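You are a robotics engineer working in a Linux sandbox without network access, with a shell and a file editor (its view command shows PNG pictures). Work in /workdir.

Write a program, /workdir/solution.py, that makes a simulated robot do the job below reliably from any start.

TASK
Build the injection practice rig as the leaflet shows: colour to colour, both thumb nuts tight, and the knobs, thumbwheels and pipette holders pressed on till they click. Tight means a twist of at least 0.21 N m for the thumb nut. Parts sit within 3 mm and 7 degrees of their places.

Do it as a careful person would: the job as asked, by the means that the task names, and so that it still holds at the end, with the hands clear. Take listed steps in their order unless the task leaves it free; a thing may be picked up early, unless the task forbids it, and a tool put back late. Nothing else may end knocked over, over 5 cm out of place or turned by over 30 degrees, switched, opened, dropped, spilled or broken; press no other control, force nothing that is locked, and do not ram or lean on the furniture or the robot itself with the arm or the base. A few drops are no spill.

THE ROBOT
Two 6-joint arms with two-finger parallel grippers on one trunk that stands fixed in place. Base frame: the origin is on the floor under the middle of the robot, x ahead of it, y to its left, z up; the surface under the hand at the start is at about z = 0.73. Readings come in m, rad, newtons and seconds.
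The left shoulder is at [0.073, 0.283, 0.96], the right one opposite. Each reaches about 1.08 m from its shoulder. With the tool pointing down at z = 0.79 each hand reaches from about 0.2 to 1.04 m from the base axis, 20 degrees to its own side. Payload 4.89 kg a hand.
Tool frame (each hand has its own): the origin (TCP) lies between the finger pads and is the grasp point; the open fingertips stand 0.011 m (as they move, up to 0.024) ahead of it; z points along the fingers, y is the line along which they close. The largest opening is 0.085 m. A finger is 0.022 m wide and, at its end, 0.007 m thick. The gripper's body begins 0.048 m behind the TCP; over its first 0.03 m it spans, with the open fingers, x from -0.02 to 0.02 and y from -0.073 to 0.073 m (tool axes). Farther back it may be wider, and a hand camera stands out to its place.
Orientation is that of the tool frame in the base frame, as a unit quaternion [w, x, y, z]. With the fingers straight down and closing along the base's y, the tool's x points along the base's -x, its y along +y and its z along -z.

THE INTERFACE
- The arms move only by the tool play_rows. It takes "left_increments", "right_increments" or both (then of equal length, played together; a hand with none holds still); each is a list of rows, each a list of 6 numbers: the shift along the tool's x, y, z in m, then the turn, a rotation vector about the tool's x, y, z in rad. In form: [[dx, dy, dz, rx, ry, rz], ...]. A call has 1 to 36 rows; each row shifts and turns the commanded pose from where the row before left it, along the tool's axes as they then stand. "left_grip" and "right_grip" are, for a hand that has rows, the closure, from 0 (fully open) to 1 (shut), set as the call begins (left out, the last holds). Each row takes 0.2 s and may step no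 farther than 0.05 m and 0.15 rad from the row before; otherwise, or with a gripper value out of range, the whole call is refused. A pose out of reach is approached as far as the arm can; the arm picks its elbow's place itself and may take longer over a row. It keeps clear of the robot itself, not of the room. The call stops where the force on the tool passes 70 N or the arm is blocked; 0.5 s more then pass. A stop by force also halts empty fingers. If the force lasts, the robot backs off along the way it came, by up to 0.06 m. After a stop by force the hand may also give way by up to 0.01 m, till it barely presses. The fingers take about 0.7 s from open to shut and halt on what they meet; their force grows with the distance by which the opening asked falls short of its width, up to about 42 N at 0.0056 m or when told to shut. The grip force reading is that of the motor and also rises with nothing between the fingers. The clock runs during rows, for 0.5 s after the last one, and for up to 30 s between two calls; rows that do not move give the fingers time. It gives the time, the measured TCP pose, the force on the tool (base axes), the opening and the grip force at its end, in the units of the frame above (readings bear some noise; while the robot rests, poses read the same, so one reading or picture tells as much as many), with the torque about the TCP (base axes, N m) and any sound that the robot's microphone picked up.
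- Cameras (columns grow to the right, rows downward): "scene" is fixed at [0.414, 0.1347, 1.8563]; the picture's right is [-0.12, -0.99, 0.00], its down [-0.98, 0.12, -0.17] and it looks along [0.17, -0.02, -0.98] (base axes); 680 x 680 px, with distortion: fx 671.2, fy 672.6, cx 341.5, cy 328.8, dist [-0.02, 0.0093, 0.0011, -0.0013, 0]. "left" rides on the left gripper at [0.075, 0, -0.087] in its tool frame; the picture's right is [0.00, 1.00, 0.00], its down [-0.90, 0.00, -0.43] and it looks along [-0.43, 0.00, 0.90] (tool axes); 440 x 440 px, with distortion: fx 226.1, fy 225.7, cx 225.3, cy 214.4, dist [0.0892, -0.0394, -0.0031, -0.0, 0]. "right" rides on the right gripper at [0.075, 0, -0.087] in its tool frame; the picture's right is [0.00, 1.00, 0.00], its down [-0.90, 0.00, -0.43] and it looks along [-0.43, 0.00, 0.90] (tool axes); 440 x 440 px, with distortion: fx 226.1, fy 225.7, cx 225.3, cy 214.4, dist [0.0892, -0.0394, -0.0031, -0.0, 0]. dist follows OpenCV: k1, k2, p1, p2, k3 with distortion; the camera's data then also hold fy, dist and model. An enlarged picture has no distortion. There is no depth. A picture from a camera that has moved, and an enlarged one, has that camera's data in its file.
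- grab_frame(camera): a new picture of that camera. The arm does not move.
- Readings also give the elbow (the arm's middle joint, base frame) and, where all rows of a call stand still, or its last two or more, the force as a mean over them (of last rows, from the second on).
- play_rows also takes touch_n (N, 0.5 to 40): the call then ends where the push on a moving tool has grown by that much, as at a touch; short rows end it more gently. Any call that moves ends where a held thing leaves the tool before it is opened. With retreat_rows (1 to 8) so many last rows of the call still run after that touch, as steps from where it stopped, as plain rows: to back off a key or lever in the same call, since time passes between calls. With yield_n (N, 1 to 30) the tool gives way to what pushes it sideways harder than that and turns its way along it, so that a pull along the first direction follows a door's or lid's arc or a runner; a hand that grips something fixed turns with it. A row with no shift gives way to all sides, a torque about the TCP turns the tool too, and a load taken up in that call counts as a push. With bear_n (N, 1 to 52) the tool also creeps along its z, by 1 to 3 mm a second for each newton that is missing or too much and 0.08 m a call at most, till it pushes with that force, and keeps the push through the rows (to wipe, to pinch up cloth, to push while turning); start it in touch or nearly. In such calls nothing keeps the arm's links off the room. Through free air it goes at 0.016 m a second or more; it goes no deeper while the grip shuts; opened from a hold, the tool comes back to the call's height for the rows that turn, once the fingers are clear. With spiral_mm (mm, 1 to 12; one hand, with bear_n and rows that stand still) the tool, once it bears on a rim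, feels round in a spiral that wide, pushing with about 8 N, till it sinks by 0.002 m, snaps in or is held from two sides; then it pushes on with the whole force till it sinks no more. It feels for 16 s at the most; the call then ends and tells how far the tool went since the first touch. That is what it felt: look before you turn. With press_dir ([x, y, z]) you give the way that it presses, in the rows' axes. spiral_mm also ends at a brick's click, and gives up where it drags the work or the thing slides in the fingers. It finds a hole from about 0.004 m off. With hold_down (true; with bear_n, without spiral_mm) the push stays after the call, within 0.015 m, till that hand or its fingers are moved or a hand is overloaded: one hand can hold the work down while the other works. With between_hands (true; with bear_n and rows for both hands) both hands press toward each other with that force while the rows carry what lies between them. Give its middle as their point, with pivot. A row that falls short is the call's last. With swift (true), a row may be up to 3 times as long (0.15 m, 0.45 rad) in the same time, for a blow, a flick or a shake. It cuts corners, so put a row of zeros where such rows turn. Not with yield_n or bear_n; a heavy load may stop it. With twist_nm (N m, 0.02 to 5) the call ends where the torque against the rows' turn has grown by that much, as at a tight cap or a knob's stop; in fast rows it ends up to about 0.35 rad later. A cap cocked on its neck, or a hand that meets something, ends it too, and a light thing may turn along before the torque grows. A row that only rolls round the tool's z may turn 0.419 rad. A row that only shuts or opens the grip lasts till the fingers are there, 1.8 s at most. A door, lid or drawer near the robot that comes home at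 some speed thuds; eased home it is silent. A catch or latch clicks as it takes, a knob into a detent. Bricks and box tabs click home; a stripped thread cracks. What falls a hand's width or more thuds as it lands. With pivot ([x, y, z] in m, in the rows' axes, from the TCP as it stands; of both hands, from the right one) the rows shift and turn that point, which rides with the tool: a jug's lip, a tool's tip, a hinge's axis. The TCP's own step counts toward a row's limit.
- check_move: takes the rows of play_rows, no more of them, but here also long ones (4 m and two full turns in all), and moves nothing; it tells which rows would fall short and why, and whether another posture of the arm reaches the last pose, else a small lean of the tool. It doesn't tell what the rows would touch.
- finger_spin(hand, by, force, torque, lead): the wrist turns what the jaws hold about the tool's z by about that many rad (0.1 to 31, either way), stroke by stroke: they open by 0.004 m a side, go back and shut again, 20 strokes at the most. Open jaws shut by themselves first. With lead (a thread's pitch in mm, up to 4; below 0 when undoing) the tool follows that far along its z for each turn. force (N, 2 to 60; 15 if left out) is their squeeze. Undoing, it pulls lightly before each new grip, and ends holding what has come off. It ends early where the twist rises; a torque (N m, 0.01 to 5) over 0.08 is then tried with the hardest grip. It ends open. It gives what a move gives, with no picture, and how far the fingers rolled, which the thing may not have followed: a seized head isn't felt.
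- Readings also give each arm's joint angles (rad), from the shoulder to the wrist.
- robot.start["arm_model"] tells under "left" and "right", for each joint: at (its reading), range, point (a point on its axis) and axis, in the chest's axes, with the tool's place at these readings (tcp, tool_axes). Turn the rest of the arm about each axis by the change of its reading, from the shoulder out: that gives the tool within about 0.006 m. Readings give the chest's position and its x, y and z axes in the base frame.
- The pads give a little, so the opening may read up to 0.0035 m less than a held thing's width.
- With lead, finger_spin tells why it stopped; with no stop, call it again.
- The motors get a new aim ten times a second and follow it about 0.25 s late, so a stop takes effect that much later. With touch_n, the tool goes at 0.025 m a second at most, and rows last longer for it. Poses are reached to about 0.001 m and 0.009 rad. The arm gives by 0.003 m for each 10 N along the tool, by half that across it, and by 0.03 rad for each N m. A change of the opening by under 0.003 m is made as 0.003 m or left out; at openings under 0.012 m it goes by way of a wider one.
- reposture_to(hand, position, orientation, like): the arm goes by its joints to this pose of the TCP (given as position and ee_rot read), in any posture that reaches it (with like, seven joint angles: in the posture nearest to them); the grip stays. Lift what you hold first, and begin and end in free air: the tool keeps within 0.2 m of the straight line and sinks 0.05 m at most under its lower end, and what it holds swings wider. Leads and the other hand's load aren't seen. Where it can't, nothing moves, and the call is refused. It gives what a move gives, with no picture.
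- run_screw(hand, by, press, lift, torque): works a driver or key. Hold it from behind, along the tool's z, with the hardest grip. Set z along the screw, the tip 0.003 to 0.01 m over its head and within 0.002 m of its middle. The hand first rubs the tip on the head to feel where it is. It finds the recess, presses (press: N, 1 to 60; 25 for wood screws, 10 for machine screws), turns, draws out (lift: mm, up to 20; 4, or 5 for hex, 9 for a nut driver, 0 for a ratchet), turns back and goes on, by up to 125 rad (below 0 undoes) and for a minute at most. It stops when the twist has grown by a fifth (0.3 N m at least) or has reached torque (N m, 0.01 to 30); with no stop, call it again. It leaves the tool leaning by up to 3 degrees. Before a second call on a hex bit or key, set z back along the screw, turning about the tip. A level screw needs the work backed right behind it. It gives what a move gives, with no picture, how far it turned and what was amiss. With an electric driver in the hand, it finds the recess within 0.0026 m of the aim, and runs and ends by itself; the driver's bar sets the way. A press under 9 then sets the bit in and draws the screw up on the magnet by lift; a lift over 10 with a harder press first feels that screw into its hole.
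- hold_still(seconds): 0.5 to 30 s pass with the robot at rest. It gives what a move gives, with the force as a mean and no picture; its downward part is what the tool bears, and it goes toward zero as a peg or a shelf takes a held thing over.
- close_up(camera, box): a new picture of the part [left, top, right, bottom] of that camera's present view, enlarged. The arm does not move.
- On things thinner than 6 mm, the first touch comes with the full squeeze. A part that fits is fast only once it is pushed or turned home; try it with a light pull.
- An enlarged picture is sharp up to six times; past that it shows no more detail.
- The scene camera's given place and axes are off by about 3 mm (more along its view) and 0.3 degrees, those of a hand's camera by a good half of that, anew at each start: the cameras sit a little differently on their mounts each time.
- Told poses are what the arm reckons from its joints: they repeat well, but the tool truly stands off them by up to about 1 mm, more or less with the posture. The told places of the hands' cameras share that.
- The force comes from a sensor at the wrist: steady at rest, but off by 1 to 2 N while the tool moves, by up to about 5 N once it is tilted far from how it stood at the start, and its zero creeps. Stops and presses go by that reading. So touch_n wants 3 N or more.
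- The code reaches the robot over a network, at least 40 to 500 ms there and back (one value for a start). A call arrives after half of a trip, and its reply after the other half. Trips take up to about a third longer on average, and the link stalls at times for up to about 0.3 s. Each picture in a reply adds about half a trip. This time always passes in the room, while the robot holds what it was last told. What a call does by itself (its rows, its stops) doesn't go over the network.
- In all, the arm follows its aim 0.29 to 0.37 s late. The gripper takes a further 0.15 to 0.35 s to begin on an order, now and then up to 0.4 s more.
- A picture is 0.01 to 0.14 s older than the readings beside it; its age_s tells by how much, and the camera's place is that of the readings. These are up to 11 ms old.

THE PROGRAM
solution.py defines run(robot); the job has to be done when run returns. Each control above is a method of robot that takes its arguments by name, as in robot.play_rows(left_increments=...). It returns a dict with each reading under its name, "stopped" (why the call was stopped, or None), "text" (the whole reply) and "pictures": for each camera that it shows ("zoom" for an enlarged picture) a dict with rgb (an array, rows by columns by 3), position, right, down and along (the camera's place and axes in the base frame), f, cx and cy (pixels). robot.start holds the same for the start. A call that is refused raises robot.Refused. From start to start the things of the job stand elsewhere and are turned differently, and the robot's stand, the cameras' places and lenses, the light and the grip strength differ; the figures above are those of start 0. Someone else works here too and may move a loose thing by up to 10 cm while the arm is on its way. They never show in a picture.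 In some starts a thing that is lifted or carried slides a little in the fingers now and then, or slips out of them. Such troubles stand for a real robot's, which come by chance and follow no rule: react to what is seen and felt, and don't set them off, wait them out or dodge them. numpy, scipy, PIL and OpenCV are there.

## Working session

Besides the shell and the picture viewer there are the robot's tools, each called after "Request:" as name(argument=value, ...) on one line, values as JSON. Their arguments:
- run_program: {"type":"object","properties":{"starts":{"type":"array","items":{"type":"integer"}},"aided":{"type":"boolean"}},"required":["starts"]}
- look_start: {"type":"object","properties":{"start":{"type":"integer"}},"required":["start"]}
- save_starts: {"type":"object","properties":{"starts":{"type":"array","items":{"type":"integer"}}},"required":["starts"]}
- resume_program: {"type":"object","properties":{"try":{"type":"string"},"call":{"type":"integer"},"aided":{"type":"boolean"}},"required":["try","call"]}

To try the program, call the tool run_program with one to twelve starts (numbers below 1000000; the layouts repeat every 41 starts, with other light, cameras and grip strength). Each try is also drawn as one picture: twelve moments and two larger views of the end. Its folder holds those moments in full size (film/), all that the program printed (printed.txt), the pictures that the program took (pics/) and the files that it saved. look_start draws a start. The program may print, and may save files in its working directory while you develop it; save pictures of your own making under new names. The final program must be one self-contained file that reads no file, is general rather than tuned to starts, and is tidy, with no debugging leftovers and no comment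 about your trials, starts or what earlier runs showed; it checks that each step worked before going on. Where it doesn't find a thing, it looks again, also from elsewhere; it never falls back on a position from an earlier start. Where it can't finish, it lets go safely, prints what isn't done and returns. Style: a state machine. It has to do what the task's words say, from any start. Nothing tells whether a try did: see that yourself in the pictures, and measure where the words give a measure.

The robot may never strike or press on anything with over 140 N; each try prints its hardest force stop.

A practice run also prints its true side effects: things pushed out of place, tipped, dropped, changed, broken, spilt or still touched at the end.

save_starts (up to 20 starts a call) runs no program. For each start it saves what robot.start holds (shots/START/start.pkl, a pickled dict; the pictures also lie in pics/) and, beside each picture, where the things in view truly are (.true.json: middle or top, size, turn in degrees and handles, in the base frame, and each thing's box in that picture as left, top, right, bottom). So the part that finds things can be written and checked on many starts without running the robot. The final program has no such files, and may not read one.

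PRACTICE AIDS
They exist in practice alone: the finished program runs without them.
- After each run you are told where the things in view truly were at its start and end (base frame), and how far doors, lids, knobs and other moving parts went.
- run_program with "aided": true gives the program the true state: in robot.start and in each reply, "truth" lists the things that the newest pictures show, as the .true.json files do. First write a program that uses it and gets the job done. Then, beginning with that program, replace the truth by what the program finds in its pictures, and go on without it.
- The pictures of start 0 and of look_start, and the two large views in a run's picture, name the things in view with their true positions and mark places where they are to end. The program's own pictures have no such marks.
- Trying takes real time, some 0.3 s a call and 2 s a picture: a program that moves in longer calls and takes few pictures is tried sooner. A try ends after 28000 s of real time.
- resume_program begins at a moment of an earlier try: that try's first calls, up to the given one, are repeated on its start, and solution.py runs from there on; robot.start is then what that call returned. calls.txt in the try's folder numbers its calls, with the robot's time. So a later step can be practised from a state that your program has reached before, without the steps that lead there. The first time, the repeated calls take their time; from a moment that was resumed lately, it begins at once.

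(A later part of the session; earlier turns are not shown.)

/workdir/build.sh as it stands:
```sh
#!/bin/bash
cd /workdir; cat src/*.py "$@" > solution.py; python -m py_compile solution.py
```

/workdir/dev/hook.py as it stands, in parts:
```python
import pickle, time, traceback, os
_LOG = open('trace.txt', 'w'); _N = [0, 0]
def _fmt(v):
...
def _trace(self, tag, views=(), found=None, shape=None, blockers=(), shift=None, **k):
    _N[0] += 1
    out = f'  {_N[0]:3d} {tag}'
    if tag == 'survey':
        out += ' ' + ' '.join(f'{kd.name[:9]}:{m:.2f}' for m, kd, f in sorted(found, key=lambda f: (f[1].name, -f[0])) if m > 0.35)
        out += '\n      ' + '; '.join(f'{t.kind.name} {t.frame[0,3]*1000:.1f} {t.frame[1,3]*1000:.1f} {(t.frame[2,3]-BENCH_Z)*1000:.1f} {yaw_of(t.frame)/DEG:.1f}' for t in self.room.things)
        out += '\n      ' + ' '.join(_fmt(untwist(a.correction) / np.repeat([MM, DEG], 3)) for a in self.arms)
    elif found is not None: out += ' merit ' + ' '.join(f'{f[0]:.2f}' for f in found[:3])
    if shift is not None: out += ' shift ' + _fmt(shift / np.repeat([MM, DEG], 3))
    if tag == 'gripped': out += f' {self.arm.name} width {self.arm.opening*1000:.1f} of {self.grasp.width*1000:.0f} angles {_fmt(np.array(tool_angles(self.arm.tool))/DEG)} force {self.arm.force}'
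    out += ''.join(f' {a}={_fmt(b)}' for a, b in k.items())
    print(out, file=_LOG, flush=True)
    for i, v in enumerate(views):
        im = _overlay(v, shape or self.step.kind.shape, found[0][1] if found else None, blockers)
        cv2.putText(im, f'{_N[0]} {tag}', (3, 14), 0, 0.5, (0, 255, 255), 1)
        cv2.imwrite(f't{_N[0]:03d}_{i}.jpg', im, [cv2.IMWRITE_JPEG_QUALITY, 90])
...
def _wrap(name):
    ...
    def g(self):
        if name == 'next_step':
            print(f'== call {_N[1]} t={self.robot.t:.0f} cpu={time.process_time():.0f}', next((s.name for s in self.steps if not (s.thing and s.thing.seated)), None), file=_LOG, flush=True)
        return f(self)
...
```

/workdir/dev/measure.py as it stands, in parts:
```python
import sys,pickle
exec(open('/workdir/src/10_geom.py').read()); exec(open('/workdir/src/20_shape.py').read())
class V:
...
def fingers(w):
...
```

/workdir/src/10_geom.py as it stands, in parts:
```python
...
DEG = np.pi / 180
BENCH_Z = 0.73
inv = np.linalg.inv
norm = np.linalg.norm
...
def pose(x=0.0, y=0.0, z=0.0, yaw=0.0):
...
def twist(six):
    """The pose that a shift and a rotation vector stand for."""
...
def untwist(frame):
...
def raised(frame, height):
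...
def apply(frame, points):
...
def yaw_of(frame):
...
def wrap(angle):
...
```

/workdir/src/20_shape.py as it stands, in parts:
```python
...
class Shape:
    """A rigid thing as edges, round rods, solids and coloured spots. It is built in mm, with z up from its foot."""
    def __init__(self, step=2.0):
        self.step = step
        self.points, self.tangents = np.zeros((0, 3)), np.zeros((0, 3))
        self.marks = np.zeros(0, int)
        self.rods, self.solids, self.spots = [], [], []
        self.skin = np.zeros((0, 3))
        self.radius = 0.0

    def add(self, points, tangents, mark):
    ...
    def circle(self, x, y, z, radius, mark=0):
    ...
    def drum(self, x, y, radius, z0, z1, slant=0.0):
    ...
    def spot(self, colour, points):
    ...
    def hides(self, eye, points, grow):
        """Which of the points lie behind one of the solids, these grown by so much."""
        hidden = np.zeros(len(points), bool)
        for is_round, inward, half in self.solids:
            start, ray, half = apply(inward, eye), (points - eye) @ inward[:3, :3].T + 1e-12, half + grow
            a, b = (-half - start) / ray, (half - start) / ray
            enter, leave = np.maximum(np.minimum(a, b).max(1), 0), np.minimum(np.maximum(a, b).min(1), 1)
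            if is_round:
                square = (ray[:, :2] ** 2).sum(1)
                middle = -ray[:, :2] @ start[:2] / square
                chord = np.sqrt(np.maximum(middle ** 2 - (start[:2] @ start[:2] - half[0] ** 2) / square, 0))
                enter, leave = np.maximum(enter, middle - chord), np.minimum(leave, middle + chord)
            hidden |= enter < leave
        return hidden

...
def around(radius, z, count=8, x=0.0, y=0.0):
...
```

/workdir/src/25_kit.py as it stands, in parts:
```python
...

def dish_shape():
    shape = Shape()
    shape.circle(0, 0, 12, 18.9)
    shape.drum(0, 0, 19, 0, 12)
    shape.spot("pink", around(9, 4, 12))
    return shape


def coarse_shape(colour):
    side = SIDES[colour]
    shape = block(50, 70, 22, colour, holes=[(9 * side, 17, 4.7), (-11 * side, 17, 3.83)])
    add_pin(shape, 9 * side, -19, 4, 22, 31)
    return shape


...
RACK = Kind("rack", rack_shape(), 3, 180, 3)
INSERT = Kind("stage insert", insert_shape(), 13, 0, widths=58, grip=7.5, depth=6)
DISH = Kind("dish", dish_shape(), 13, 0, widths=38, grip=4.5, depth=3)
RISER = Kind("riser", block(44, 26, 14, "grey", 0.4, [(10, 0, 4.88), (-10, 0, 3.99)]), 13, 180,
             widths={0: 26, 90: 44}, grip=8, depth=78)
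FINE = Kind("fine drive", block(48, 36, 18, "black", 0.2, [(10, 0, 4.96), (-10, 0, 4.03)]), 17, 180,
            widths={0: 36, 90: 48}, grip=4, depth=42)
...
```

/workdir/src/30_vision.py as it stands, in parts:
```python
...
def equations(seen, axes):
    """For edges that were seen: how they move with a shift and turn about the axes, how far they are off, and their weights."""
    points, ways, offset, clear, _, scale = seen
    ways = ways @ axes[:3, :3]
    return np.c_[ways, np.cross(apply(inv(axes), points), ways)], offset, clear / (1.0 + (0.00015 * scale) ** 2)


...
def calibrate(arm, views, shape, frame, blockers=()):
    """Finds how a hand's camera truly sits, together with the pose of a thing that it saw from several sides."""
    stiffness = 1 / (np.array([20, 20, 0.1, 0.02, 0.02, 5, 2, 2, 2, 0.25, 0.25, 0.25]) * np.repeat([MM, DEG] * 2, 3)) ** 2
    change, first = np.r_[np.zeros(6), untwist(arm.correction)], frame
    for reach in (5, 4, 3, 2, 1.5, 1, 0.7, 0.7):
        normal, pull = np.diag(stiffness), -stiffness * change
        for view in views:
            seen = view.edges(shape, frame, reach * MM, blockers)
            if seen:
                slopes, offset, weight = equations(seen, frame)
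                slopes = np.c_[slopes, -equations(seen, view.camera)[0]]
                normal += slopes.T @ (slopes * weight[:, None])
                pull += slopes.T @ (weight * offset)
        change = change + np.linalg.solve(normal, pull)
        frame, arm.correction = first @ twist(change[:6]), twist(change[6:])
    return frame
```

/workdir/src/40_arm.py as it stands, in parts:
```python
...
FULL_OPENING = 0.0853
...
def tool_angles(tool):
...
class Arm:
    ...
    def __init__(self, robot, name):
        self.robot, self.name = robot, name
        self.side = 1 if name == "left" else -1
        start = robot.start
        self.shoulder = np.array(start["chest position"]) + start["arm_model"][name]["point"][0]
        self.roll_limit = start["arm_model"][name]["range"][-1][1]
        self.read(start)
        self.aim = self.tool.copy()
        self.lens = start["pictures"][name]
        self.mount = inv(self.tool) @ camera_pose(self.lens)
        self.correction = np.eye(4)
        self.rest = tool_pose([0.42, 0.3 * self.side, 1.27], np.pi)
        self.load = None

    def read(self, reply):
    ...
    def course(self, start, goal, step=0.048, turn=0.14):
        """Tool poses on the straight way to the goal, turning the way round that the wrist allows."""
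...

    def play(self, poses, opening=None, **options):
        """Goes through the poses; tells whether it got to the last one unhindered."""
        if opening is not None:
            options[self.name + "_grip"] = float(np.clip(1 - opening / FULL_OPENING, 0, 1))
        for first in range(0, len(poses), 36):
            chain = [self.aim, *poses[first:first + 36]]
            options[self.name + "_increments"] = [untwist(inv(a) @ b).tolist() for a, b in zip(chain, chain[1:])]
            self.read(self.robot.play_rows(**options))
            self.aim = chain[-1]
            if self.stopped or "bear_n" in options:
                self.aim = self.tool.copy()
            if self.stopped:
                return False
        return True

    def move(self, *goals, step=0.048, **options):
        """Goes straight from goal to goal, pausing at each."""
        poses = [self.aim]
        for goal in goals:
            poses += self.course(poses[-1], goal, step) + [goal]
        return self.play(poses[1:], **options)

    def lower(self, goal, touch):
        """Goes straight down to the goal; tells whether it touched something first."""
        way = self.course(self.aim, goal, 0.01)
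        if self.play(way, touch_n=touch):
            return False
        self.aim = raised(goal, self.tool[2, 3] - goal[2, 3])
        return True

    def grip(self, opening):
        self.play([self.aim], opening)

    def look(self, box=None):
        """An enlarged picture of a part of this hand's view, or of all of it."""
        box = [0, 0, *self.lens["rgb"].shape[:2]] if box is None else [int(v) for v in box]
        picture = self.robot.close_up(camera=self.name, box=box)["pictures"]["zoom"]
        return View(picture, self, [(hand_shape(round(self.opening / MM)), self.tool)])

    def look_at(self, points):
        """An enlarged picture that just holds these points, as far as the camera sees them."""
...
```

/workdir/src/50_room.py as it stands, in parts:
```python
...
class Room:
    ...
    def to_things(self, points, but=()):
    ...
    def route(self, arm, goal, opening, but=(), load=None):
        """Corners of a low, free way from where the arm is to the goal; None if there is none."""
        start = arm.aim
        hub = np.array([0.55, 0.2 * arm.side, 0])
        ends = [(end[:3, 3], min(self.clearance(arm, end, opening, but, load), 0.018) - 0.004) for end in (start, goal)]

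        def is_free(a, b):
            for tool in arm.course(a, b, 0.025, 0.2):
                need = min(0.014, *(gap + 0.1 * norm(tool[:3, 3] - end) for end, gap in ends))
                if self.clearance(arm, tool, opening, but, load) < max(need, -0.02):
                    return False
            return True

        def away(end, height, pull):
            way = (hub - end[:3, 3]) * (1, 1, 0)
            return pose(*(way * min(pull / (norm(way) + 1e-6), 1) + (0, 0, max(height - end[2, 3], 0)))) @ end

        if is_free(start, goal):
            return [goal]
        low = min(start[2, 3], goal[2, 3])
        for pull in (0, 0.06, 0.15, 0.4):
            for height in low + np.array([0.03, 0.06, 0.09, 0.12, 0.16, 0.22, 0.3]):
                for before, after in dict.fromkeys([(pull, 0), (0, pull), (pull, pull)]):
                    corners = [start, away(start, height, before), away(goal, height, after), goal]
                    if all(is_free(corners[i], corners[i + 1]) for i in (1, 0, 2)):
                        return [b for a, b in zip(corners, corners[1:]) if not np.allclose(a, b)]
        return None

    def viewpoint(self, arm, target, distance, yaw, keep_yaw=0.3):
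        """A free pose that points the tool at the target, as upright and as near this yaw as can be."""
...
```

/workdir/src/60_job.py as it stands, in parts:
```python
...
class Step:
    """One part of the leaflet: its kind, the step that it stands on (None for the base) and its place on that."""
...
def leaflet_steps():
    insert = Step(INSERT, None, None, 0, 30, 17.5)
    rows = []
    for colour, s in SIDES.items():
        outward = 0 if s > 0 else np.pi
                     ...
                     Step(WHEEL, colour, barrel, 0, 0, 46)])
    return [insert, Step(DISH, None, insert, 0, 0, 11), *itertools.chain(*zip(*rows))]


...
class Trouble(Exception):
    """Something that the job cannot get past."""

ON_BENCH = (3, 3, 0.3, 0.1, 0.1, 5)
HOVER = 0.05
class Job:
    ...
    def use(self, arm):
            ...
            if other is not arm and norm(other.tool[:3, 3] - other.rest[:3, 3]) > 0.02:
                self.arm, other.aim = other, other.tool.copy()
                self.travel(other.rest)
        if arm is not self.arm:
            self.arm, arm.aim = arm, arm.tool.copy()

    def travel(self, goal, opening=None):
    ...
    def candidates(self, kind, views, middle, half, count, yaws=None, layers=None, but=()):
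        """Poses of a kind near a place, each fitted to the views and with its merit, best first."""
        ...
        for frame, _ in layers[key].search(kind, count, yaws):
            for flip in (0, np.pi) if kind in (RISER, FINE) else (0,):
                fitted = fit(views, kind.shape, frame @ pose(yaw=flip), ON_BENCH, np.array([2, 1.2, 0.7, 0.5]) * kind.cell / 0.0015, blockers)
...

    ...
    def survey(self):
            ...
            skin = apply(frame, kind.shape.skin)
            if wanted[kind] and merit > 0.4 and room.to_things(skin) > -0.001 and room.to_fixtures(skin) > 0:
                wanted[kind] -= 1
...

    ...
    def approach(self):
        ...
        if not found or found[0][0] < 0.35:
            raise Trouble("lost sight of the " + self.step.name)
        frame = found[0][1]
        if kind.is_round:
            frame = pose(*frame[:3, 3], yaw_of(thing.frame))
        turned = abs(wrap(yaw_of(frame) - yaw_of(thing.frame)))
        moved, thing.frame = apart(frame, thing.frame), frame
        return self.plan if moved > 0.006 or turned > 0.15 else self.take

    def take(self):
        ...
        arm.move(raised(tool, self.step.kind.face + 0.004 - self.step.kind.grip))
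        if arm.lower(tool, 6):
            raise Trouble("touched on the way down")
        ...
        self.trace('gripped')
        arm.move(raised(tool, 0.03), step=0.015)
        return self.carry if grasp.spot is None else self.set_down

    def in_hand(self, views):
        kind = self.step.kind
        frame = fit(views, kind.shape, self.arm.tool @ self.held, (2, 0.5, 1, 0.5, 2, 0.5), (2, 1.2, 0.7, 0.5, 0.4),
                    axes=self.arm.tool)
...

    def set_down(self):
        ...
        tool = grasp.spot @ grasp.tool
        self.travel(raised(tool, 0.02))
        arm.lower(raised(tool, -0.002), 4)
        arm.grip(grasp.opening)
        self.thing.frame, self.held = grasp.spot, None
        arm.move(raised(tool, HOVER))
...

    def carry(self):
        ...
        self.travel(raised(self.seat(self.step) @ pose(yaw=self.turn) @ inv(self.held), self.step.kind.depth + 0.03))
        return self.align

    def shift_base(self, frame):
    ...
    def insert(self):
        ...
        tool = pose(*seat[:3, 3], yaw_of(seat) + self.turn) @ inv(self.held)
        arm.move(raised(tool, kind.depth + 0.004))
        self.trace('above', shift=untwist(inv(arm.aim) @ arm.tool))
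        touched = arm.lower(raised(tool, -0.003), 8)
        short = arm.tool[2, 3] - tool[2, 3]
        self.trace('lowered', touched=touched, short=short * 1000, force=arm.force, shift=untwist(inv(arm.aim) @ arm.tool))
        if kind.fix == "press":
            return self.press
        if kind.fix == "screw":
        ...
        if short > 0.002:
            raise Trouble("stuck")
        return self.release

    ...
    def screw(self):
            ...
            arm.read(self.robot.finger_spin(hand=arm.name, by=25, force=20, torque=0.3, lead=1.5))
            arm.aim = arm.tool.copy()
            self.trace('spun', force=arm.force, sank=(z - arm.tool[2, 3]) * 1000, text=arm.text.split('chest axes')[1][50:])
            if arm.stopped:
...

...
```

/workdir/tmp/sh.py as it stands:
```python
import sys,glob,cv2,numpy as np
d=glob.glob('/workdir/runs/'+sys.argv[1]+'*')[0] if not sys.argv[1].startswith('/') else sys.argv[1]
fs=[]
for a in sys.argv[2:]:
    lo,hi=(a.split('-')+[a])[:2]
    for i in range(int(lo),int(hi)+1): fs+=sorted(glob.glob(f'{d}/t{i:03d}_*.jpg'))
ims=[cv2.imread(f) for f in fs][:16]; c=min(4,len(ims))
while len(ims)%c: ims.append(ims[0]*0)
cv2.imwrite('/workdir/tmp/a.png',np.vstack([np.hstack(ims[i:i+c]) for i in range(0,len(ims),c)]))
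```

View /workdir/tmp/a.png

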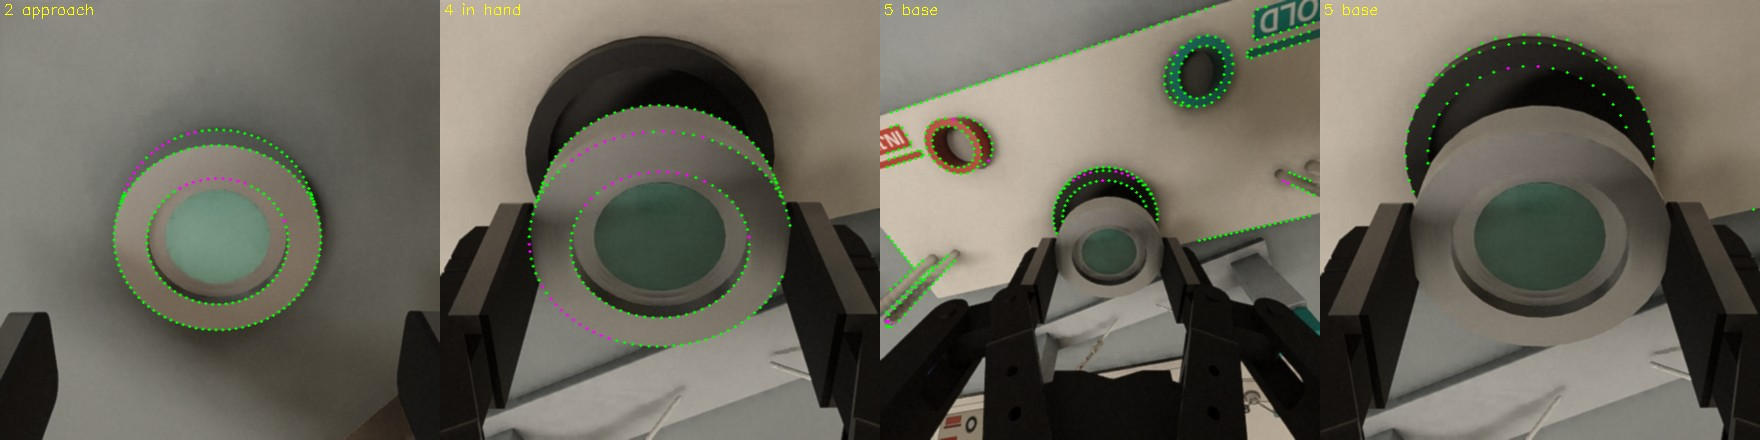

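```bash
cd /workdir && python - <<'E'
def sub(f,a,b):
    s=open(f).read(); assert a in s,(f,a); open(f,'w').write(s.replace(a,b))
f='src/40_arm.py'
sub(f,"        self.aim = self.tool.copy()\n        self.lens","        self.lens")
s=open(f).read(); a=s.index('    def play('); b=s.index('    def look(')
s=s[:a]+'''    def play(self, poses, opening=None, **options):
        """Goes through the poses; tells whether it got to the last one unhindered."""
        if opening is not None:
            options[self.name + "_grip"] = float(np.clip(1 - opening / FULL_OPENING, 0, 1))
        chain = [self.tool, *poses]
        rows = [untwist(inv(a) @ b).tolist() for a, b in zip(chain, chain[1:])]
        for first in range(0, len(rows), 36):
            options[self.name + "_increments"] = rows[first:first + 36]
            self.read(self.robot.play_rows(**options))
            if self.stopped:
                return False
        return True

    def move(self, *goals, step=0.048, **options):
        """Goes straight from goal to goal, pausing at each."""
        poses = [self.tool]
        for goal in goals:
            poses += self.course(poses[-1], goal, step) + [goal]
        return self.play(poses[1:], **options)

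    def settle(self, goal):
        """Goes to a goal near by, and makes up for what the arm falls short."""
        for _ in range(3):
            self.move(goal, step=0.02)
            if norm(self.tool[:3, 3] - goal[:3, 3]) < 0.0003:
                break

    def lower(self, height, touch):
        """Goes straight down to this height of the TCP; tells whether it touched something first."""
        goal = raised(self.tool, height - self.tool[2, 3])
        return not self.play(self.course(self.tool, goal, 0.01), touch_n=touch)

    def grip(self, opening):
        self.play([self.tool], opening)

'''+s[b:]
open(f,'w').write(s)
sub('src/50_room.py','start = arm.aim','start = arm.tool')
f='src/60_job.py'
sub(f,"self.arm, other.aim = other, other.tool.copy()","self.arm = other")
sub(f,"        if arm is not self.arm:\n            self.arm, arm.aim = arm, arm.tool.copy()\n","        self.arm = arm\n")
sub(f,"arm.lower(tool, 6)","arm.lower(tool[2, 3], 6)")
sub(f,"arm.lower(raised(tool, -0.002), 4)","arm.lower(tool[2, 3] - 0.002, 4)")
sub(f,"arm.move(raised(tool, kind.depth + 0.004))\n        self.trace('above', shift=untwist(inv(arm.aim) @ arm.tool))","arm.settle(raised(tool, kind.depth + 0.004))\n        self.trace('above', shift=untwist(inv(raised(tool, kind.depth + 0.004)) @ arm.tool))")
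sub(f,"arm.lower(raised(tool, -0.003), 8)","arm.lower(tool[2, 3] - 0.003, 8)")
sub(f,"shift=untwist(inv(arm.aim) @ arm.tool))","shift=untwist(inv(tool) @ arm.tool))")
sub(f,"            arm.aim = arm.tool.copy()\n","")
sub(f,"arm.aim","arm.tool")
sub(f,"room.to_things(skin) > -0.001","room.to_things(0.7 * skin + 0.3 * skin.mean(0)) > 0")
sub('src/30_vision.py',"[20, 20, 0.1, 0.02, 0.02, 5,","[20, 20, 0.001, 0.02, 0.02, 5,")
sub('dev/hook.py',"cpu={time.process_time():.0f}'","cpu={time.process_time():.0f} real={time.time()-_T0:.0f}'")
sub('dev/hook.py',"_N = [0, 0]","_N = [0, 0]; _T0 = time.time()")
sub('dev/hook.py',"            snd =","            if name == 'play_rows' and os.environ.get('X', '1'):\n                h = 'left' if 'left_increments' in k else 'right'; print(_N[1], h, len(k[h + '_increments']), {a: b for a, b in k.items() if 'incr' not in a}, r[h + '_position'], r[h + '_ee_rot'], r[h + '_wrist_force'], r[h + '_width'], r['t'], r['stopped'], file=_CALLS, flush=True)\n            snd =")
sub('dev/hook.py',"_LOG = open('trace.txt', 'w');","_LOG = open('trace.txt', 'w'); _CALLS = open('moves.txt', 'w');")
E
./build.sh dev/hook.py
```

```text
(no output)
```

Request:
run_program(starts=[1], aided=true)

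```text
start 1: the program ran to its end; ended at 124 s after 82 calls; force stops 0; side effects: icsi base is still touched; picture: runs/010_start1/film.png
truly, at the start (base frame, m): injection rig base middle [0.62, 0.281, 0.776], turned -85.0 degrees; riser block middle [0.441, 0.307, 0.737], turned 151.0 degrees; teal coarse drive middle [0.422, 0.485, 0.745], turned -163.0 degrees; fine drive middle [0.468, 0.222, 0.739], turned -29.0 degrees; gold holder arm middle [0.889, 0.618, 0.74], turned 129.0 degrees; teal injector barrel middle [0.674, 0.495, 0.757], turned -106.0 degrees; riser block middle [0.629, -0.013, 0.737], turned 24.0 degrees; red coarse drive middle [0.469, 0.058, 0.745], turned -70.0 degrees; fine drive middle [0.839, -0.024, 0.739], turned 46.0 degrees; gold holder arm middle [0.441, -0.047, 0.74], turned -83.0 degrees; red injector barrel middle [0.55, 0.042, 0.757], turned 162.0 degrees; round stage insert middle [0.457, 0.604, 0.737], turned 37.0 degrees; practice dish middle [0.711, -0.046, 0.736], turned -173.0 degrees; thumb nut middle [0.747, 0.505, 0.738], turned 108.0 degrees; blue drive knob middle [0.594, 0.582, 0.739], turned -160.0 degrees; black injector thumbwheel middle [0.698, 0.577, 0.738], turned 174.0 degrees
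truly, at the end (base frame, m): injection rig base middle [0.62, 0.281, 0.776], turned -85.0 degrees; riser block middle [0.43, 0.294, 0.737], turned 139.0 degrees; teal coarse drive middle [0.422, 0.485, 0.745], turned -163.0 degrees; fine drive middle [0.468, 0.222, 0.739], turned -29.0 degrees; gold holder arm middle [0.889, 0.618, 0.74], turned 129.0 degrees; teal injector barrel middle [0.674, 0.495, 0.757], turned -106.0 degrees; riser block middle [0.629, -0.013, 0.737], turned 24.0 degrees; red coarse drive middle [0.469, 0.058, 0.745], turned -70.0 degrees; fine drive middle [0.839, -0.024, 0.739], turned 46.0 degrees; gold holder arm middle [0.441, -0.047, 0.74], turned -83.0 degrees; red injector barrel middle [0.55, 0.042, 0.757], turned 162.0 degrees; round stage insert middle [0.65, 0.283, 0.756], turned -17.0 degrees; practice dish middle [0.651, 0.283, 0.765], turned -137.0 degrees; thumb nut middle [0.747, 0.505, 0.738], turned 108.0 degrees; blue drive knob middle [0.594, 0.582, 0.739], turned -160.0 degrees; black injector thumbwheel middle [0.698, 0.577, 0.738], turned 174.0 degrees
stopping: stuck
```

```bash
cd /workdir; cat runs/010_start1/trace.txt | cut -c1-400
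```

```text
    1 survey dish:0.88 dish:0.83 dish:0.56 dish:0.56 dish:0.48 fine driv:0.91 fine driv:0.88 fine driv:0.88 fine driv:0.83 fine driv:0.49 fine driv:0.48 gold arm:0.95 gold arm:0.88 gold arm:0.60 gold arm:0.58 gold arm:0.56 gold arm:0.48 knob:0.93 knob:0.88 knob:0.48 knob:0.37 knob:0.37 knob:0.37 red barre:0.74 red coars:0.92 red coars:0.35 riser:0.85 riser:0.82 riser:0.80 riser:0.77 riser:0.56 ris
      base 620.3 280.9 -1.6 -84.5; rack 757.4 296.0 -0.3 107.9; teal pipette holder 726.8 385.5 58.3 -72.9; red pipette holder 783.9 206.0 59.2 111.7; teal coarse drive 422.3 485.7 -1.5 -163.2; gold arm 888.0 618.7 -0.9 -50.6; knob 801.3 70.2 -1.5 -0.0; red coarse drive 469.5 58.3 -1.3 -70.6; fine drive 839.8 -23.9 -2.1 -133.3; thumbwheel 459.0 142.0 -1.3 -0.0; thumbwheel 697.7 577.5 -1.2 -0.0; di
      [-2.92 -2.12 1.91 -0.07 0.09 0.18] [0.47 -0.75 2.68 0.15 -0.01 0.00] missing=[]
== call 38 t=43 cpu=20 real=84 stage insert
    2 approach merit 0.83 0.21
    3 gripped left width 57.8 of 58 angles [-134.97 0.15] force [-0.4 -1.2  0.4]
    4 in hand merit 0.82 shift [0.22 0.20 0.70 -0.21 -0.37 -0.00]
    5 base merit 0.91 shift [0.18 -0.03 0.58 -0.16 0.00 0.19]
    6 above shift [0.03 -0.90 -0.40 0.02 -0.39 -0.22]
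    7 lowered shift [-0.36 -0.23 -1.51 -0.09 -0.38 -0.22] touched=True short=1.51 force=[-0.40 -0.50 0.20]
    8 verify merit 0.84 shift [0.60 0.21 2.19 0.41 -0.21 -0.00]
== call 55 t=84 cpu=22 real=146 dish
    9 approach merit 0.78 0.26
   10 gripped left width 37.6 of 38 angles [150.09 0.14] force [-0.1 -0.3  0.3]
   11 in hand merit 0.84 shift [-0.49 -0.15 1.45 -0.22 -1.52 -0.00]
   12 base merit 0.92 shift [-0.03 -0.15 -0.00 -0.05 -0.03 0.01]
   13 support merit 0.82 shift [-0.02 -0.01 0.13 0.16 0.03 -0.00]
   14 above shift [-0.21 -0.11 -0.14 0.05 -0.13 0.22]
   15 lowered shift [-0.26 -0.20 2.26 -0.06 -0.25 0.22] touched=False short=-2.26 force=[-0.70 -0.40 2.60]
   16 verify merit 0.89 shift [0.40 -0.17 0.61 -1.32 -0.21 0.01]
== call 69 t=106 cpu=23 real=185 riser on the teal side
   17 approach merit 0.88 0.66 0.46
   18 gripped left width 25.8 of 26 angles [151.40 0.11] force [-0.7 -1.1 -0.3]
      !! call 75 play_rows: stopped in row 4 (left hand): the held thing left the tool; the commanded pose is now the measured one []
   19 in hand merit 0.15 shift [-0.39 -0.13 0.02 -0.00 -0.61 0.00]
   20 base merit 0.93 shift [-0.12 0.74 -0.36 0.16 -0.18 0.07]
   21 above shift [0.28 -0.29 -0.16 0.06 -0.20 -0.20]
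   22 lowered shift [0.71 -0.12 -71.05 0.06 -0.20 -0.20] touched=True short=71.06 force=[-0.90 -0.90 1.40]
```

```bash
cd /workdir; sed -n '9,40p' runs/010_start1/moves.txt | cut -c1-200; python tmp/sh.py 010 8-11 16-19
```

```text
30 left 10 {} [0.6236, 0.283, 0.9538] [-0.001, -0.573, 0.82, -0.002] [-0.1, -0.7, -0.1] 0.0851 29.7 None
32 left 10 {} [0.4206, 0.299, 1.2703] [-0.002, 0.0, 1.0, 0.003] [0.3, -0.6, -0.5] 0.0851 32.9 None
33 right 16 {} [0.6292, 0.2533, 0.9483] [-0.051, 0.572, 0.818, 0.036] [-0.3, -0.3, -0.4] 0.0851 37.1 None
35 right 10 {} [0.5936, 0.2806, 0.9522] [0.065, 0.002, 0.998, 0.001] [-0.4, 0.3, -0.3] 0.0851 40.1 None
37 right 10 {} [0.6109, 0.2552, 0.9514] [0.053, -0.572, 0.817, 0.036] [-0.2, 0.3, -0.3] 0.0851 43.1 None
39 right 15 {} [0.4219, -0.3006, 1.2691] [-0.003, 0.0, 1.0, 0.001] [-0.2, 0.3, 0.0] 0.0851 63.1 None
40 left 13 {'left_grip': 0.1559202813599061} [0.4559, 0.603, 0.8052] [-0.001, -0.383, 0.924, 0.0] [-0.1, -0.3, -0.3] 0.0726 66.5 None
42 left 2 {} [0.4566, 0.6038, 0.7661] [-0.001, -0.383, 0.924, -0.001] [0.1, -0.9, -0.8] 0.0726 68.2 None
43 left 1 {'touch_n': 6} [0.4566, 0.604, 0.7568] [-0.001, -0.383, 0.924, -0.001] [-0.1, -0.8, 0.0] 0.0726 69.4 None
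44 left 1 {'left_grip': 1.0} [0.4565, 0.6039, 0.7569] [-0.001, -0.383, 0.924, -0.001] [-0.4, -1.2, 0.4] 0.0578 71.4 None
45 left 3 {} [0.4566, 0.604, 0.7868] [0.0, -0.383, 0.924, 0.0] [-0.3, -0.2, -1.2] 0.0578 72.8 None
46 left 9 {} [0.6497, 0.283, 0.8091] [0.003, 0.083, 0.997, 0.003] [0.1, -0.7, -1.0] 0.0578 75.7 None
49 left 3 {} [0.6501, 0.2842, 0.7839] [-0.006, 0.079, 0.997, -0.003] [-0.3, -0.4, -1.6] 0.0578 77.7 None
50 left 2 {} [0.6501, 0.284, 0.7837] [-0.004, 0.084, 0.996, 0.0] [-0.3, -0.2, -0.6] 0.0578 78.9 None
51 left 2 {} [0.6502, 0.2826, 0.7845] [0.0, 0.079, 0.997, -0.002] [-0.3, -0.8, -0.3] 0.0578 80.1 None
52 left 2 {'touch_n': 8} [0.6507, 0.2832, 0.7756] [0.0, 0.079, 0.997, -0.001] [-0.4, -0.5, 0.2] 0.0578 81.6 stopped in row 2 (left hand): the force on the tool changed by as much as was asked; the com
53 left 1 {'left_grip': 0.22626025791324733} [0.6507, 0.2833, 0.7756] [-0.002, 0.079, 0.997, -0.005] [0.6, -0.8, -0.1] 0.0657 83.0 None
54 left 4 {} [0.6505, 0.2832, 0.8256] [-0.002, 0.079, 0.997, -0.005] [0.2, -0.7, -0.2] 0.0657 84.5 None
56 left 13 {'left_grip': 0.39038686987104343} [0.7119, -0.047, 0.8044] [-0.001, 0.258, 0.966, 0.001] [-0.2, 0.0, -0.1] 0.0517 89.2 None
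58 left 2 {} [0.7101, -0.0448, 0.7697] [-0.001, 0.258, 0.966, 0.001] [0.0, 0.1, -0.4] 0.0517 90.7 None
59 left 2 {'touch_n': 6} [0.7104, -0.0452, 0.7569] [-0.002, 0.258, 0.966, 0.001] [-0.3, -0.3, 0.5] 0.0517 92.1 None
60 left 1 {'left_grip': 0.6014067995310668} [0.7103, -0.0452, 0.757] [-0.001, 0.258, 0.966, 0.001] [-0.1, -0.3, 0.3] 0.0376 93.7 None
61 left 3 {} [0.7104, -0.0454, 0.7867] [0.0, 0.262, 0.965, 0.001] [-0.8, -0.8, -0.4] 0.0376 95.1 None
62 left 14 {} [0.6497, 0.2831, 0.8194] [0.002, -0.052, 0.999, -0.002] [-0.8, -0.3, 0.3] 0.0376 98.8 None
65 left 3 {} [0.65, 0.2832, 0.7957] [-0.012, -0.048, 0.999, -0.003] [-0.7, -0.5, -0.3] 0.0376 100.9 None
66 left 2 {'touch_n': 8} [0.65, 0.2831, 0.7863] [-0.011, -0.048, 0.999, -0.002] [-0.7, -0.4, 2.6] 0.0376 102.1 None
67 left 1 {'left_grip': 0.46072684642438455} [0.65, 0.2828, 0.7852] [-0.011, -0.048, 0.999, -0.002] [-0.4, 0.2, -0.5] 0.046 103.9 None
68 left 4 {} [0.6501, 0.283, 0.8352] [-0.011, -0.048, 0.999, -0.002] [-0.6, -0.7, -0.6] 0.046 105.5 None
70 left 6 {'left_grip': 0.5310668229777257} [0.441, 0.307, 0.8103] [0.0, 0.247, 0.969, 0.0] [0.4, -0.6, -0.1] 0.0399 107.8 None
72 left 2 {} [0.4412, 0.307, 0.7709] [-0.001, 0.247, 0.969, 0.0] [-0.1, -0.7, -0.6] 0.0399 109.4 None
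73 left 1 {'touch_n': 6} [0.4415, 0.3068, 0.7613] [-0.001, 0.247, 0.969, 0.0] [-0.1, -0.5, -0.3] 0.0399 110.6 None
74 left 1 {'left_grip': 1.0} [0.4414, 0.3069, 0.7601] [-0.001, 0.247, 0.969, 0.0] [-0.7, -1.1, -0.3] 0.0258 112.2 None
```

View /workdir/tmp/a.png

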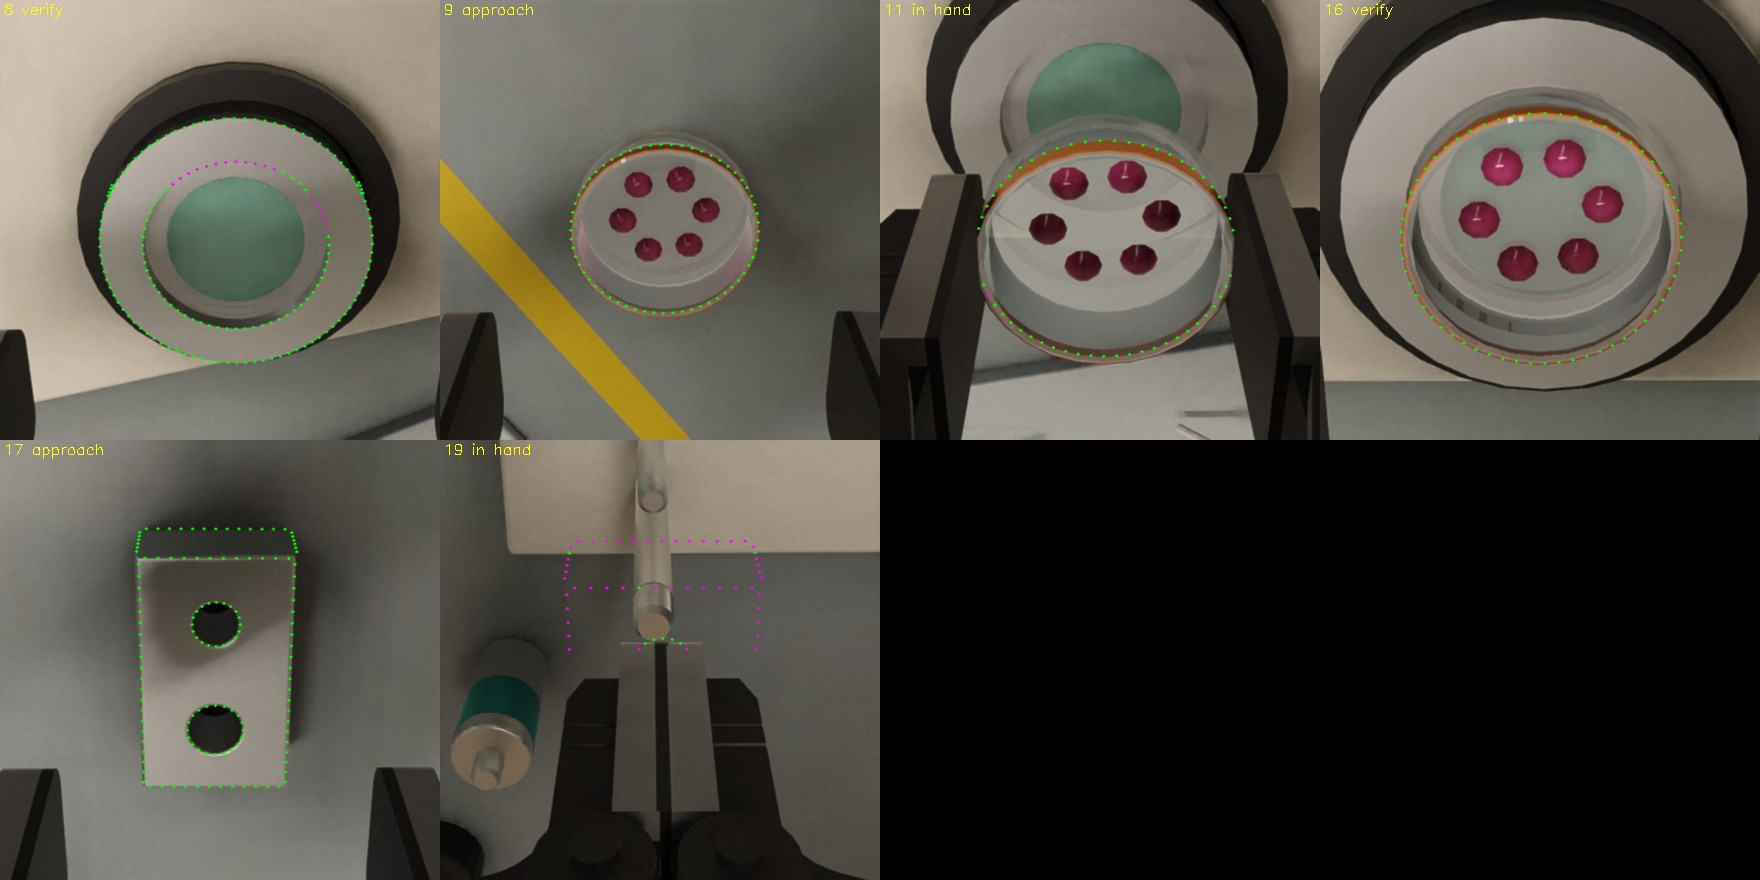

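```bash
cd /workdir; sed -n '41,50p' runs/010_start1/moves.txt | cut -c1-200; python -c "
import json;print(open('runs/010_start1/pics/'+sorted(__import__('os').listdir('runs/010_start1/pics'))[-2]).read()[:700])"; tail -12 runs/010_start1/calls.txt
```

```text
75 left 4 {} [0.4416, 0.3079, 0.7916] [-0.001, 0.251, 0.968, 0.0] [-0.2, -0.2, -0.5] 0.0 113.9 stopped in row 4 (left hand): the held thing left the tool; the commanded pose is now the measured one
76 left 17 {} [0.637, 0.4128, 0.8843] [0.002, 0.741, -0.672, -0.003] [-0.1, -0.8, -0.5] 0.0 118.2 None
79 left 3 {} [0.6375, 0.4133, 0.8575] [0.001, 0.743, -0.669, 0.006] [0.2, -0.8, 0.2] 0.0 120.1 None
80 left 2 {} [0.6377, 0.4127, 0.8576] [0.005, 0.741, -0.672, 0.003] [-0.1, -0.7, 0.5] 0.0 121.3 None
81 left 2 {} [0.6378, 0.4127, 0.8577] [0.002, 0.743, -0.669, 0.003] [-0.5, -0.9, -0.5] 0.0 122.5 None
82 left 9 {'touch_n': 8} [0.6376, 0.413, 0.8466] [0.002, 0.743, -0.669, 0.003] [-0.9, -0.9, 1.4] 0.0 124.1 stopped in row 3 (left hand): the force on the tool changed by as much as was asked; the comm
{"position": [0.6438, 0.3393, 0.9717], "right": [-0.9951, -0.098, 0.0057], "down": [-0.086, 0.8982, 0.431], "along": [-0.0474, 0.4285, -0.9023], "f": 892.2, "cx": 209.5, "cy": 116.0, "age_s": 0.04}
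71 108.0 s close_up
72 109.4 s play_rows
73 110.6 s play_rows
74 112.2 s play_rows
75 113.9 s play_rows
76 118.2 s play_rows
77 118.3 s close_up
78 118.5 s close_up
79 120.1 s play_rows
80 121.3 s play_rows
81 122.5 s play_rows
82 124.1 s play_rows
```

```bash
cd /workdir && cat > dev/ed.py <<'E'
def sub(f,a,b):
    f='/workdir/'+f; s=open(f).read(); assert a in s,(f,a); open(f,'w').write(s.replace(a,b))
def between(f,a,b,new):
    f='/workdir/'+f; s=open(f).read(); i=s.index(a); j=s.index(b,i+1) if b else len(s); open(f,'w').write(s[:i]+new+s[j:])
E
python - <<'E'
import sys; sys.path.insert(0,'dev')
from ed import *
between('src/40_arm.py','    def move(','    def grip(','''    def move(self, *goals, step=0.048, **options):
        """Goes straight from goal to goal. The arm lands best after a last row of a few mm, so each leg ends with one."""
        poses = [self.tool]
        for goal in goals:
            poses += self.course(poses[-1], goal, step)
            last = untwist(inv(poses[-2]) @ goal)
            share = 1 / max(norm(last[:3]) / 0.005, norm(last[3:]) / 0.04, 1e-9)
            if share < 0.6:
                poses.insert(-1, poses[-2] @ twist(last * (1 - share)))
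            poses.append(goal)
        return self.play(poses[1:], **options)

    def lower(self, height, touch):
        """Goes straight down to this height of the TCP, gently at both ends; tells whether it touched something first."""
        way = self.tool[2, 3] - height
        depths = np.linspace(0, way, max(int(way / 0.0025), 1) + 1)[1:]
        depths = [d for i, d in enumerate(depths) if d < 0.009 or d > way - 0.007 or i % 4 == 0]
        return not self.play([raised(self.tool, -d) for d in depths], touch_n=touch)

''')
sub('src/30_vision.py',"    return np.c_[ways, np.cross(apply(inv(axes), points), ways)], offset, clear / (1.0 + (0.00015 * scale) ** 2)",
"    weight = clear / (0.5 + (0.00015 * scale) ** 2) * min(1, 30 / (clear.sum() + 1))\n    return np.c_[ways, np.cross(apply(inv(axes), points), ways)], offset, weight")
between('src/25_kit.py','def dish_shape','def coarse_shape','''def dish_shape():
    shape = Shape()
    shape.circle(0, 0, 12, 18.9)
    shape.circle(0, 0, 10, 18.9)
    for x, y, z in around(9, 2.2, 6):
        shape.circle(x, y, z, 2.95)
    shape.drum(0, 0, 19, 0, 12)
    shape.clear = True
    shape.spot("pink", around(9, 3, 6))
    return shape


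''')
sub('src/20_shape.py',"        self.radius = 0.0\n","        self.radius, self.clear = 0.0, False\n")
sub('src/20_shape.py',"        for is_round, inward, half in self.solids:\n            start,","        for is_round, inward, half in () if self.clear else self.solids:\n            start,")
sub('src/25_kit.py','dish_shape(), 13, 0,','dish_shape(), 13, 60,')
f='src/60_job.py'
sub(f,"Step(INSERT, None, None, 0, 30, 17.5)","Step(INSERT, None, None, 0, 30, 19)")
sub(f,"Step(DISH, None, insert, 0, 0, 11)","Step(DISH, None, insert, 0, 0, 10)")
sub('src/25_kit.py',"widths=58, grip=7.5, depth=6","widths=58, grip=6, depth=4.6")
sub('src/25_kit.py',"widths=38, grip=4.5, depth=3","widths=38, grip=5, depth=4")
sub(f,"ON_BENCH = (3, 3, 0.3, 0.1, 0.1, 5)","ON_BENCH = (3, 3, 0.01, 0.01, 0.01, 10)")
sub(f,"""            for flip in (0, np.pi) if kind in (RISER, FINE) else (0,):""","""            for flip in {RISER: (0, np.pi), FINE: (0, np.pi), DISH: (-0.35, 0, 0.35)}.get(kind, (0,)):""")
sub(f,"""        if kind.is_round:
            frame = pose(*frame[:3, 3], yaw_of(thing.frame))
""","""        if kind.is_round:
            turn = wrap(yaw_of(thing.frame) - yaw_of(frame))
            frame = frame @ pose(yaw=np.round(turn / kind.turn) * kind.turn if kind.turn else turn)
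""")
sub(f,"""raise Trouble("lost sight of the " + self.step.name)""","return self.search")
sub(f,"""        arm.move(raised(tool, 0.03), step=0.015)
""","""        arm.move(raised(tool, 0.03), step=0.015)
        if not self.holds():
            return self.search
""")
sub(f,"""        self.travel(raised(tool, 0.02))
""","""        self.travel(raised(tool, 0.02))
        if not self.holds():
            return self.search
""")
sub(f,"        return self.align\n","        return self.align if self.holds() else self.search\n")
sub(f,"arm.settle(","arm.move(")
sub(f,"""        if kind.fix == "press":
""","""        if not self.holds():
            return self.search
        if kind.fix == "press":
""")
sub(f,"""            raise Trouble("stuck")
""","""            self.tries["insert"] += 1
            if self.tries["insert"] > 2:
                raise Trouble("stuck")
            arm.move(raised(tool, kind.depth + 0.03), step=0.02)
            return self.align
""")
sub(f,"    def in_hand(","""    def holds(self):
        \"\"\"Whether the part is still between the fingers.\"\"\"
        arm = self.arm
        self.thing.frame = arm.tool @ self.held
        if "left the tool" in (arm.stopped or "") or arm.opening < self.grasp.width - 0.005:
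            self.held = None
        return self.held is not None

    def search(self):
        thing, kind, room, arm = self.thing, self.step.kind, self.room, self.arm
        self.tries["search"] += 1
        if self.tries["search"] > 4:
            raise Trouble("cannot find the " + self.step.name)
        middle = np.array([*thing.frame[:2, 3], BENCH_Z])
        room.things.remove(thing)
        self.travel(room.viewpoint(arm, middle, 0.2, tool_angles(arm.tool)[0]), FULL_OPENING)
        views = [arm.look_at(middle + [(dx + i, dy + j, 0.01) for i in (-0.09, 0.09) for j in (-0.09, 0.09)])
                 for dx, dy in itertools.product((-0.07, 0.07), repeat=2)]
        found = [(merit, frame) for merit, frame in self.candidates(kind, views, middle, 0.18, 5)
                 if room.to_things(apply(frame, 0.7 * kind.shape.skin + 0.3 * kind.shape.skin.mean(0))) > 0]
        room.things.append(thing)
        self.trace('search', views=views, found=found)
        if not found or found[0][0] < 0.6:
            raise Trouble("cannot find the " + self.step.name)
        thing.frame = found[0][1]
        return self.plan

    def in_hand(""")
sub(f,"(2, 0.5, 1, 0.5, 2, 0.5)","(1.5, 0.5, 0.7, 0.5, 2, 0.5)")
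sub('dev/hook.py',"f'{kd.name[:9]}:{m:.2f}' for m, kd, f in sorted(found, key=lambda f: (f[1].name, -f[0])) if m > 0.35)","f'{kd.name[:9]}:' + ','.join(f'{m:.2f}'[2:] for m, k2, f in found if k2 is kd and m > 0.45) for kd in dict.fromkeys(f[1] for f in found))")
sub('dev/hook.py',"'; '.join(f'{t.kind.name} {t.frame[0,3]*1000:.1f} {t.frame[1,3]*1000:.1f} {(t.frame[2,3]-BENCH_Z)*1000:.1f} {yaw_of(t.frame)/DEG:.1f}' for t in self.room.things)","'; '.join(f'{t.kind.name[:9]} {t.frame[0,3]*1000:.0f} {t.frame[1,3]*1000:.0f} {yaw_of(t.frame)/DEG:.0f}' for t in self.room.things)")
E
./build.sh dev/hook.py
```

```text
(no output)
```

Request:
run_program(starts=[1,4], aided=true)

```text
start 1: the program ran to its end; ended at 141 s after 88 calls; force stops 0; side effects: icsi spacer1 is still touched; picture: runs/011_start1/film.png
truly, at the start (base frame, m): injection rig base middle [0.62, 0.281, 0.776], turned -85.0 degrees; riser block middle [0.441, 0.307, 0.737], turned 151.0 degrees; teal coarse drive middle [0.422, 0.485, 0.745], turned -163.0 degrees; fine drive middle [0.468, 0.222, 0.739], turned -29.0 degrees; gold holder arm middle [0.889, 0.618, 0.74], turned 129.0 degrees; teal injector barrel middle [0.674, 0.495, 0.757], turned -106.0 degrees; riser block middle [0.629, -0.013, 0.737], turned 24.0 degrees; red coarse drive middle [0.469, 0.058, 0.745], turned -70.0 degrees; fine drive middle [0.839, -0.024, 0.739], turned 46.0 degrees; gold holder arm middle [0.441, -0.047, 0.74], turned -83.0 degrees; red injector barrel middle [0.55, 0.042, 0.757], turned 162.0 degrees; round stage insert middle [0.457, 0.604, 0.737], turned 37.0 degrees; practice dish middle [0.711, -0.046, 0.736], turned -173.0 degrees; thumb nut middle [0.747, 0.505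, 0.738], turned 108.0 degrees; blue drive knob middle [0.594, 0.582, 0.739], turned -160.0 degrees; black injector thumbwheel middle [0.698, 0.577, 0.738], turned 174.0 degrees
truly, at the end (base frame, m): injection rig base middle [0.62, 0.281, 0.776], turned -85.0 degrees; riser block middle [0.638, 0.412, 0.819], turned -84.0 degrees; teal coarse drive middle [0.422, 0.485, 0.745], turned -163.0 degrees; fine drive middle [0.468, 0.222, 0.739], turned -29.0 degrees; gold holder arm middle [0.889, 0.618, 0.74], turned 129.0 degrees; teal injector barrel middle [0.674, 0.495, 0.757], turned -106.0 degrees; riser block middle [0.629, -0.013, 0.737], turned 24.0 degrees; red coarse drive middle [0.469, 0.058, 0.745], turned -70.0 degrees; fine drive middle [0.839, -0.024, 0.739], turned 46.0 degrees; gold holder arm middle [0.441, -0.047, 0.74], turned -83.0 degrees; red injector barrel middle [0.55, 0.042, 0.757], turned 162.0 degrees; round stage insert middle [0.65, 0.284, 0.756], turned -17.0 degrees; practice dish middle [0.65, 0.284, 0.765], turned -145.0 degrees; thumb nut middle [0.747, 0.505, 0.738], turned 108.0 degrees; blue drive knob middle [0.594, 0.582, 0.739], turned -160.0 degrees; black injector thumbwheel middle [0.698, 0.577, 0.738], turned 174.0 degrees
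stopping: stuck

start 4: the program ran to its end; ended at 219 s after 130 calls; force stops 0; side effects: icsi spacer2 is still touched; picture: runs/011_start4/film.png
truly, at the start (base frame, m): injection rig base middle [0.582, 0.191, 0.776], turned -85.0 degrees; riser block middle [0.351, 0.372, 0.737], turned 104.0 degrees; teal coarse drive middle [0.425, 0.302, 0.745], turned -172.0 degrees; fine drive middle [0.421, 0.213, 0.739], turned -63.0 degrees; gold holder arm middle [0.481, 0.466, 0.74], turned 141.0 degrees; teal injector barrel middle [0.791, 0.559, 0.757], turned -16.0 degrees; riser block middle [0.794, -0.143, 0.737], turned -136.0 degrees; red coarse drive middle [0.439, 0.04, 0.745], turned -70.0 degrees; fine drive middle [0.576, -0.157, 0.739], turned -16.0 degrees; gold holder arm middle [0.597, -0.021, 0.74], turned 166.0 degrees; red injector barrel middle [0.905, -0.107, 0.757], turned 114.0 degrees; round stage insert middle [0.708, 0.514, 0.737], turned -17.0 degrees; practice dish middle [0.74, -0.034, 0.736], turned -119.0 degrees; thumb nut middle [0.41, 0.449, 0.738], turned 66.0 degrees; blue drive knob middle [0.565, 0.468, 0.739], turned -122.0 degrees; black injector thumbwheel middle [0.655, 0.411, 0.738], turned 52.0 degrees
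truly, at the end (base frame, m): injection rig base middle [0.582, 0.191, 0.776], turned -85.0 degrees; riser block middle [0.6, 0.323, 0.753], turned -85.0 degrees; teal coarse drive middle [0.425, 0.302, 0.745], turned -172.0 degrees; fine drive middle [0.421, 0.213, 0.739], turned -63.0 degrees; gold holder arm middle [0.481, 0.466, 0.74], turned 141.0 degrees; teal injector barrel middle [0.791, 0.559, 0.757], turned -16.0 degrees; riser block middle [0.624, 0.065, 0.819], turned 95.0 degrees; red coarse drive middle [0.439, 0.04, 0.745], turned -70.0 degrees; fine drive middle [0.576, -0.157, 0.739], turned -16.0 degrees; gold holder arm middle [0.597, -0.021, 0.74], turned 166.0 degrees; red injector barrel middle [0.905, -0.107, 0.757], turned 114.0 degrees; round stage insert middle [0.612, 0.193, 0.756], turned -42.0 degrees; practice dish middle [0.613, 0.193, 0.765], turned -114.0 degrees; thumb nut middle [0.41, 0.449, 0.738], turned 66.0 degrees; blue drive knob middle [0.565, 0.468, 0.739], turned -122.0 degrees; black injector thumbwheel middle [0.655, 0.411, 0.738], turned 52.0 degrees
stopping: stuck
```

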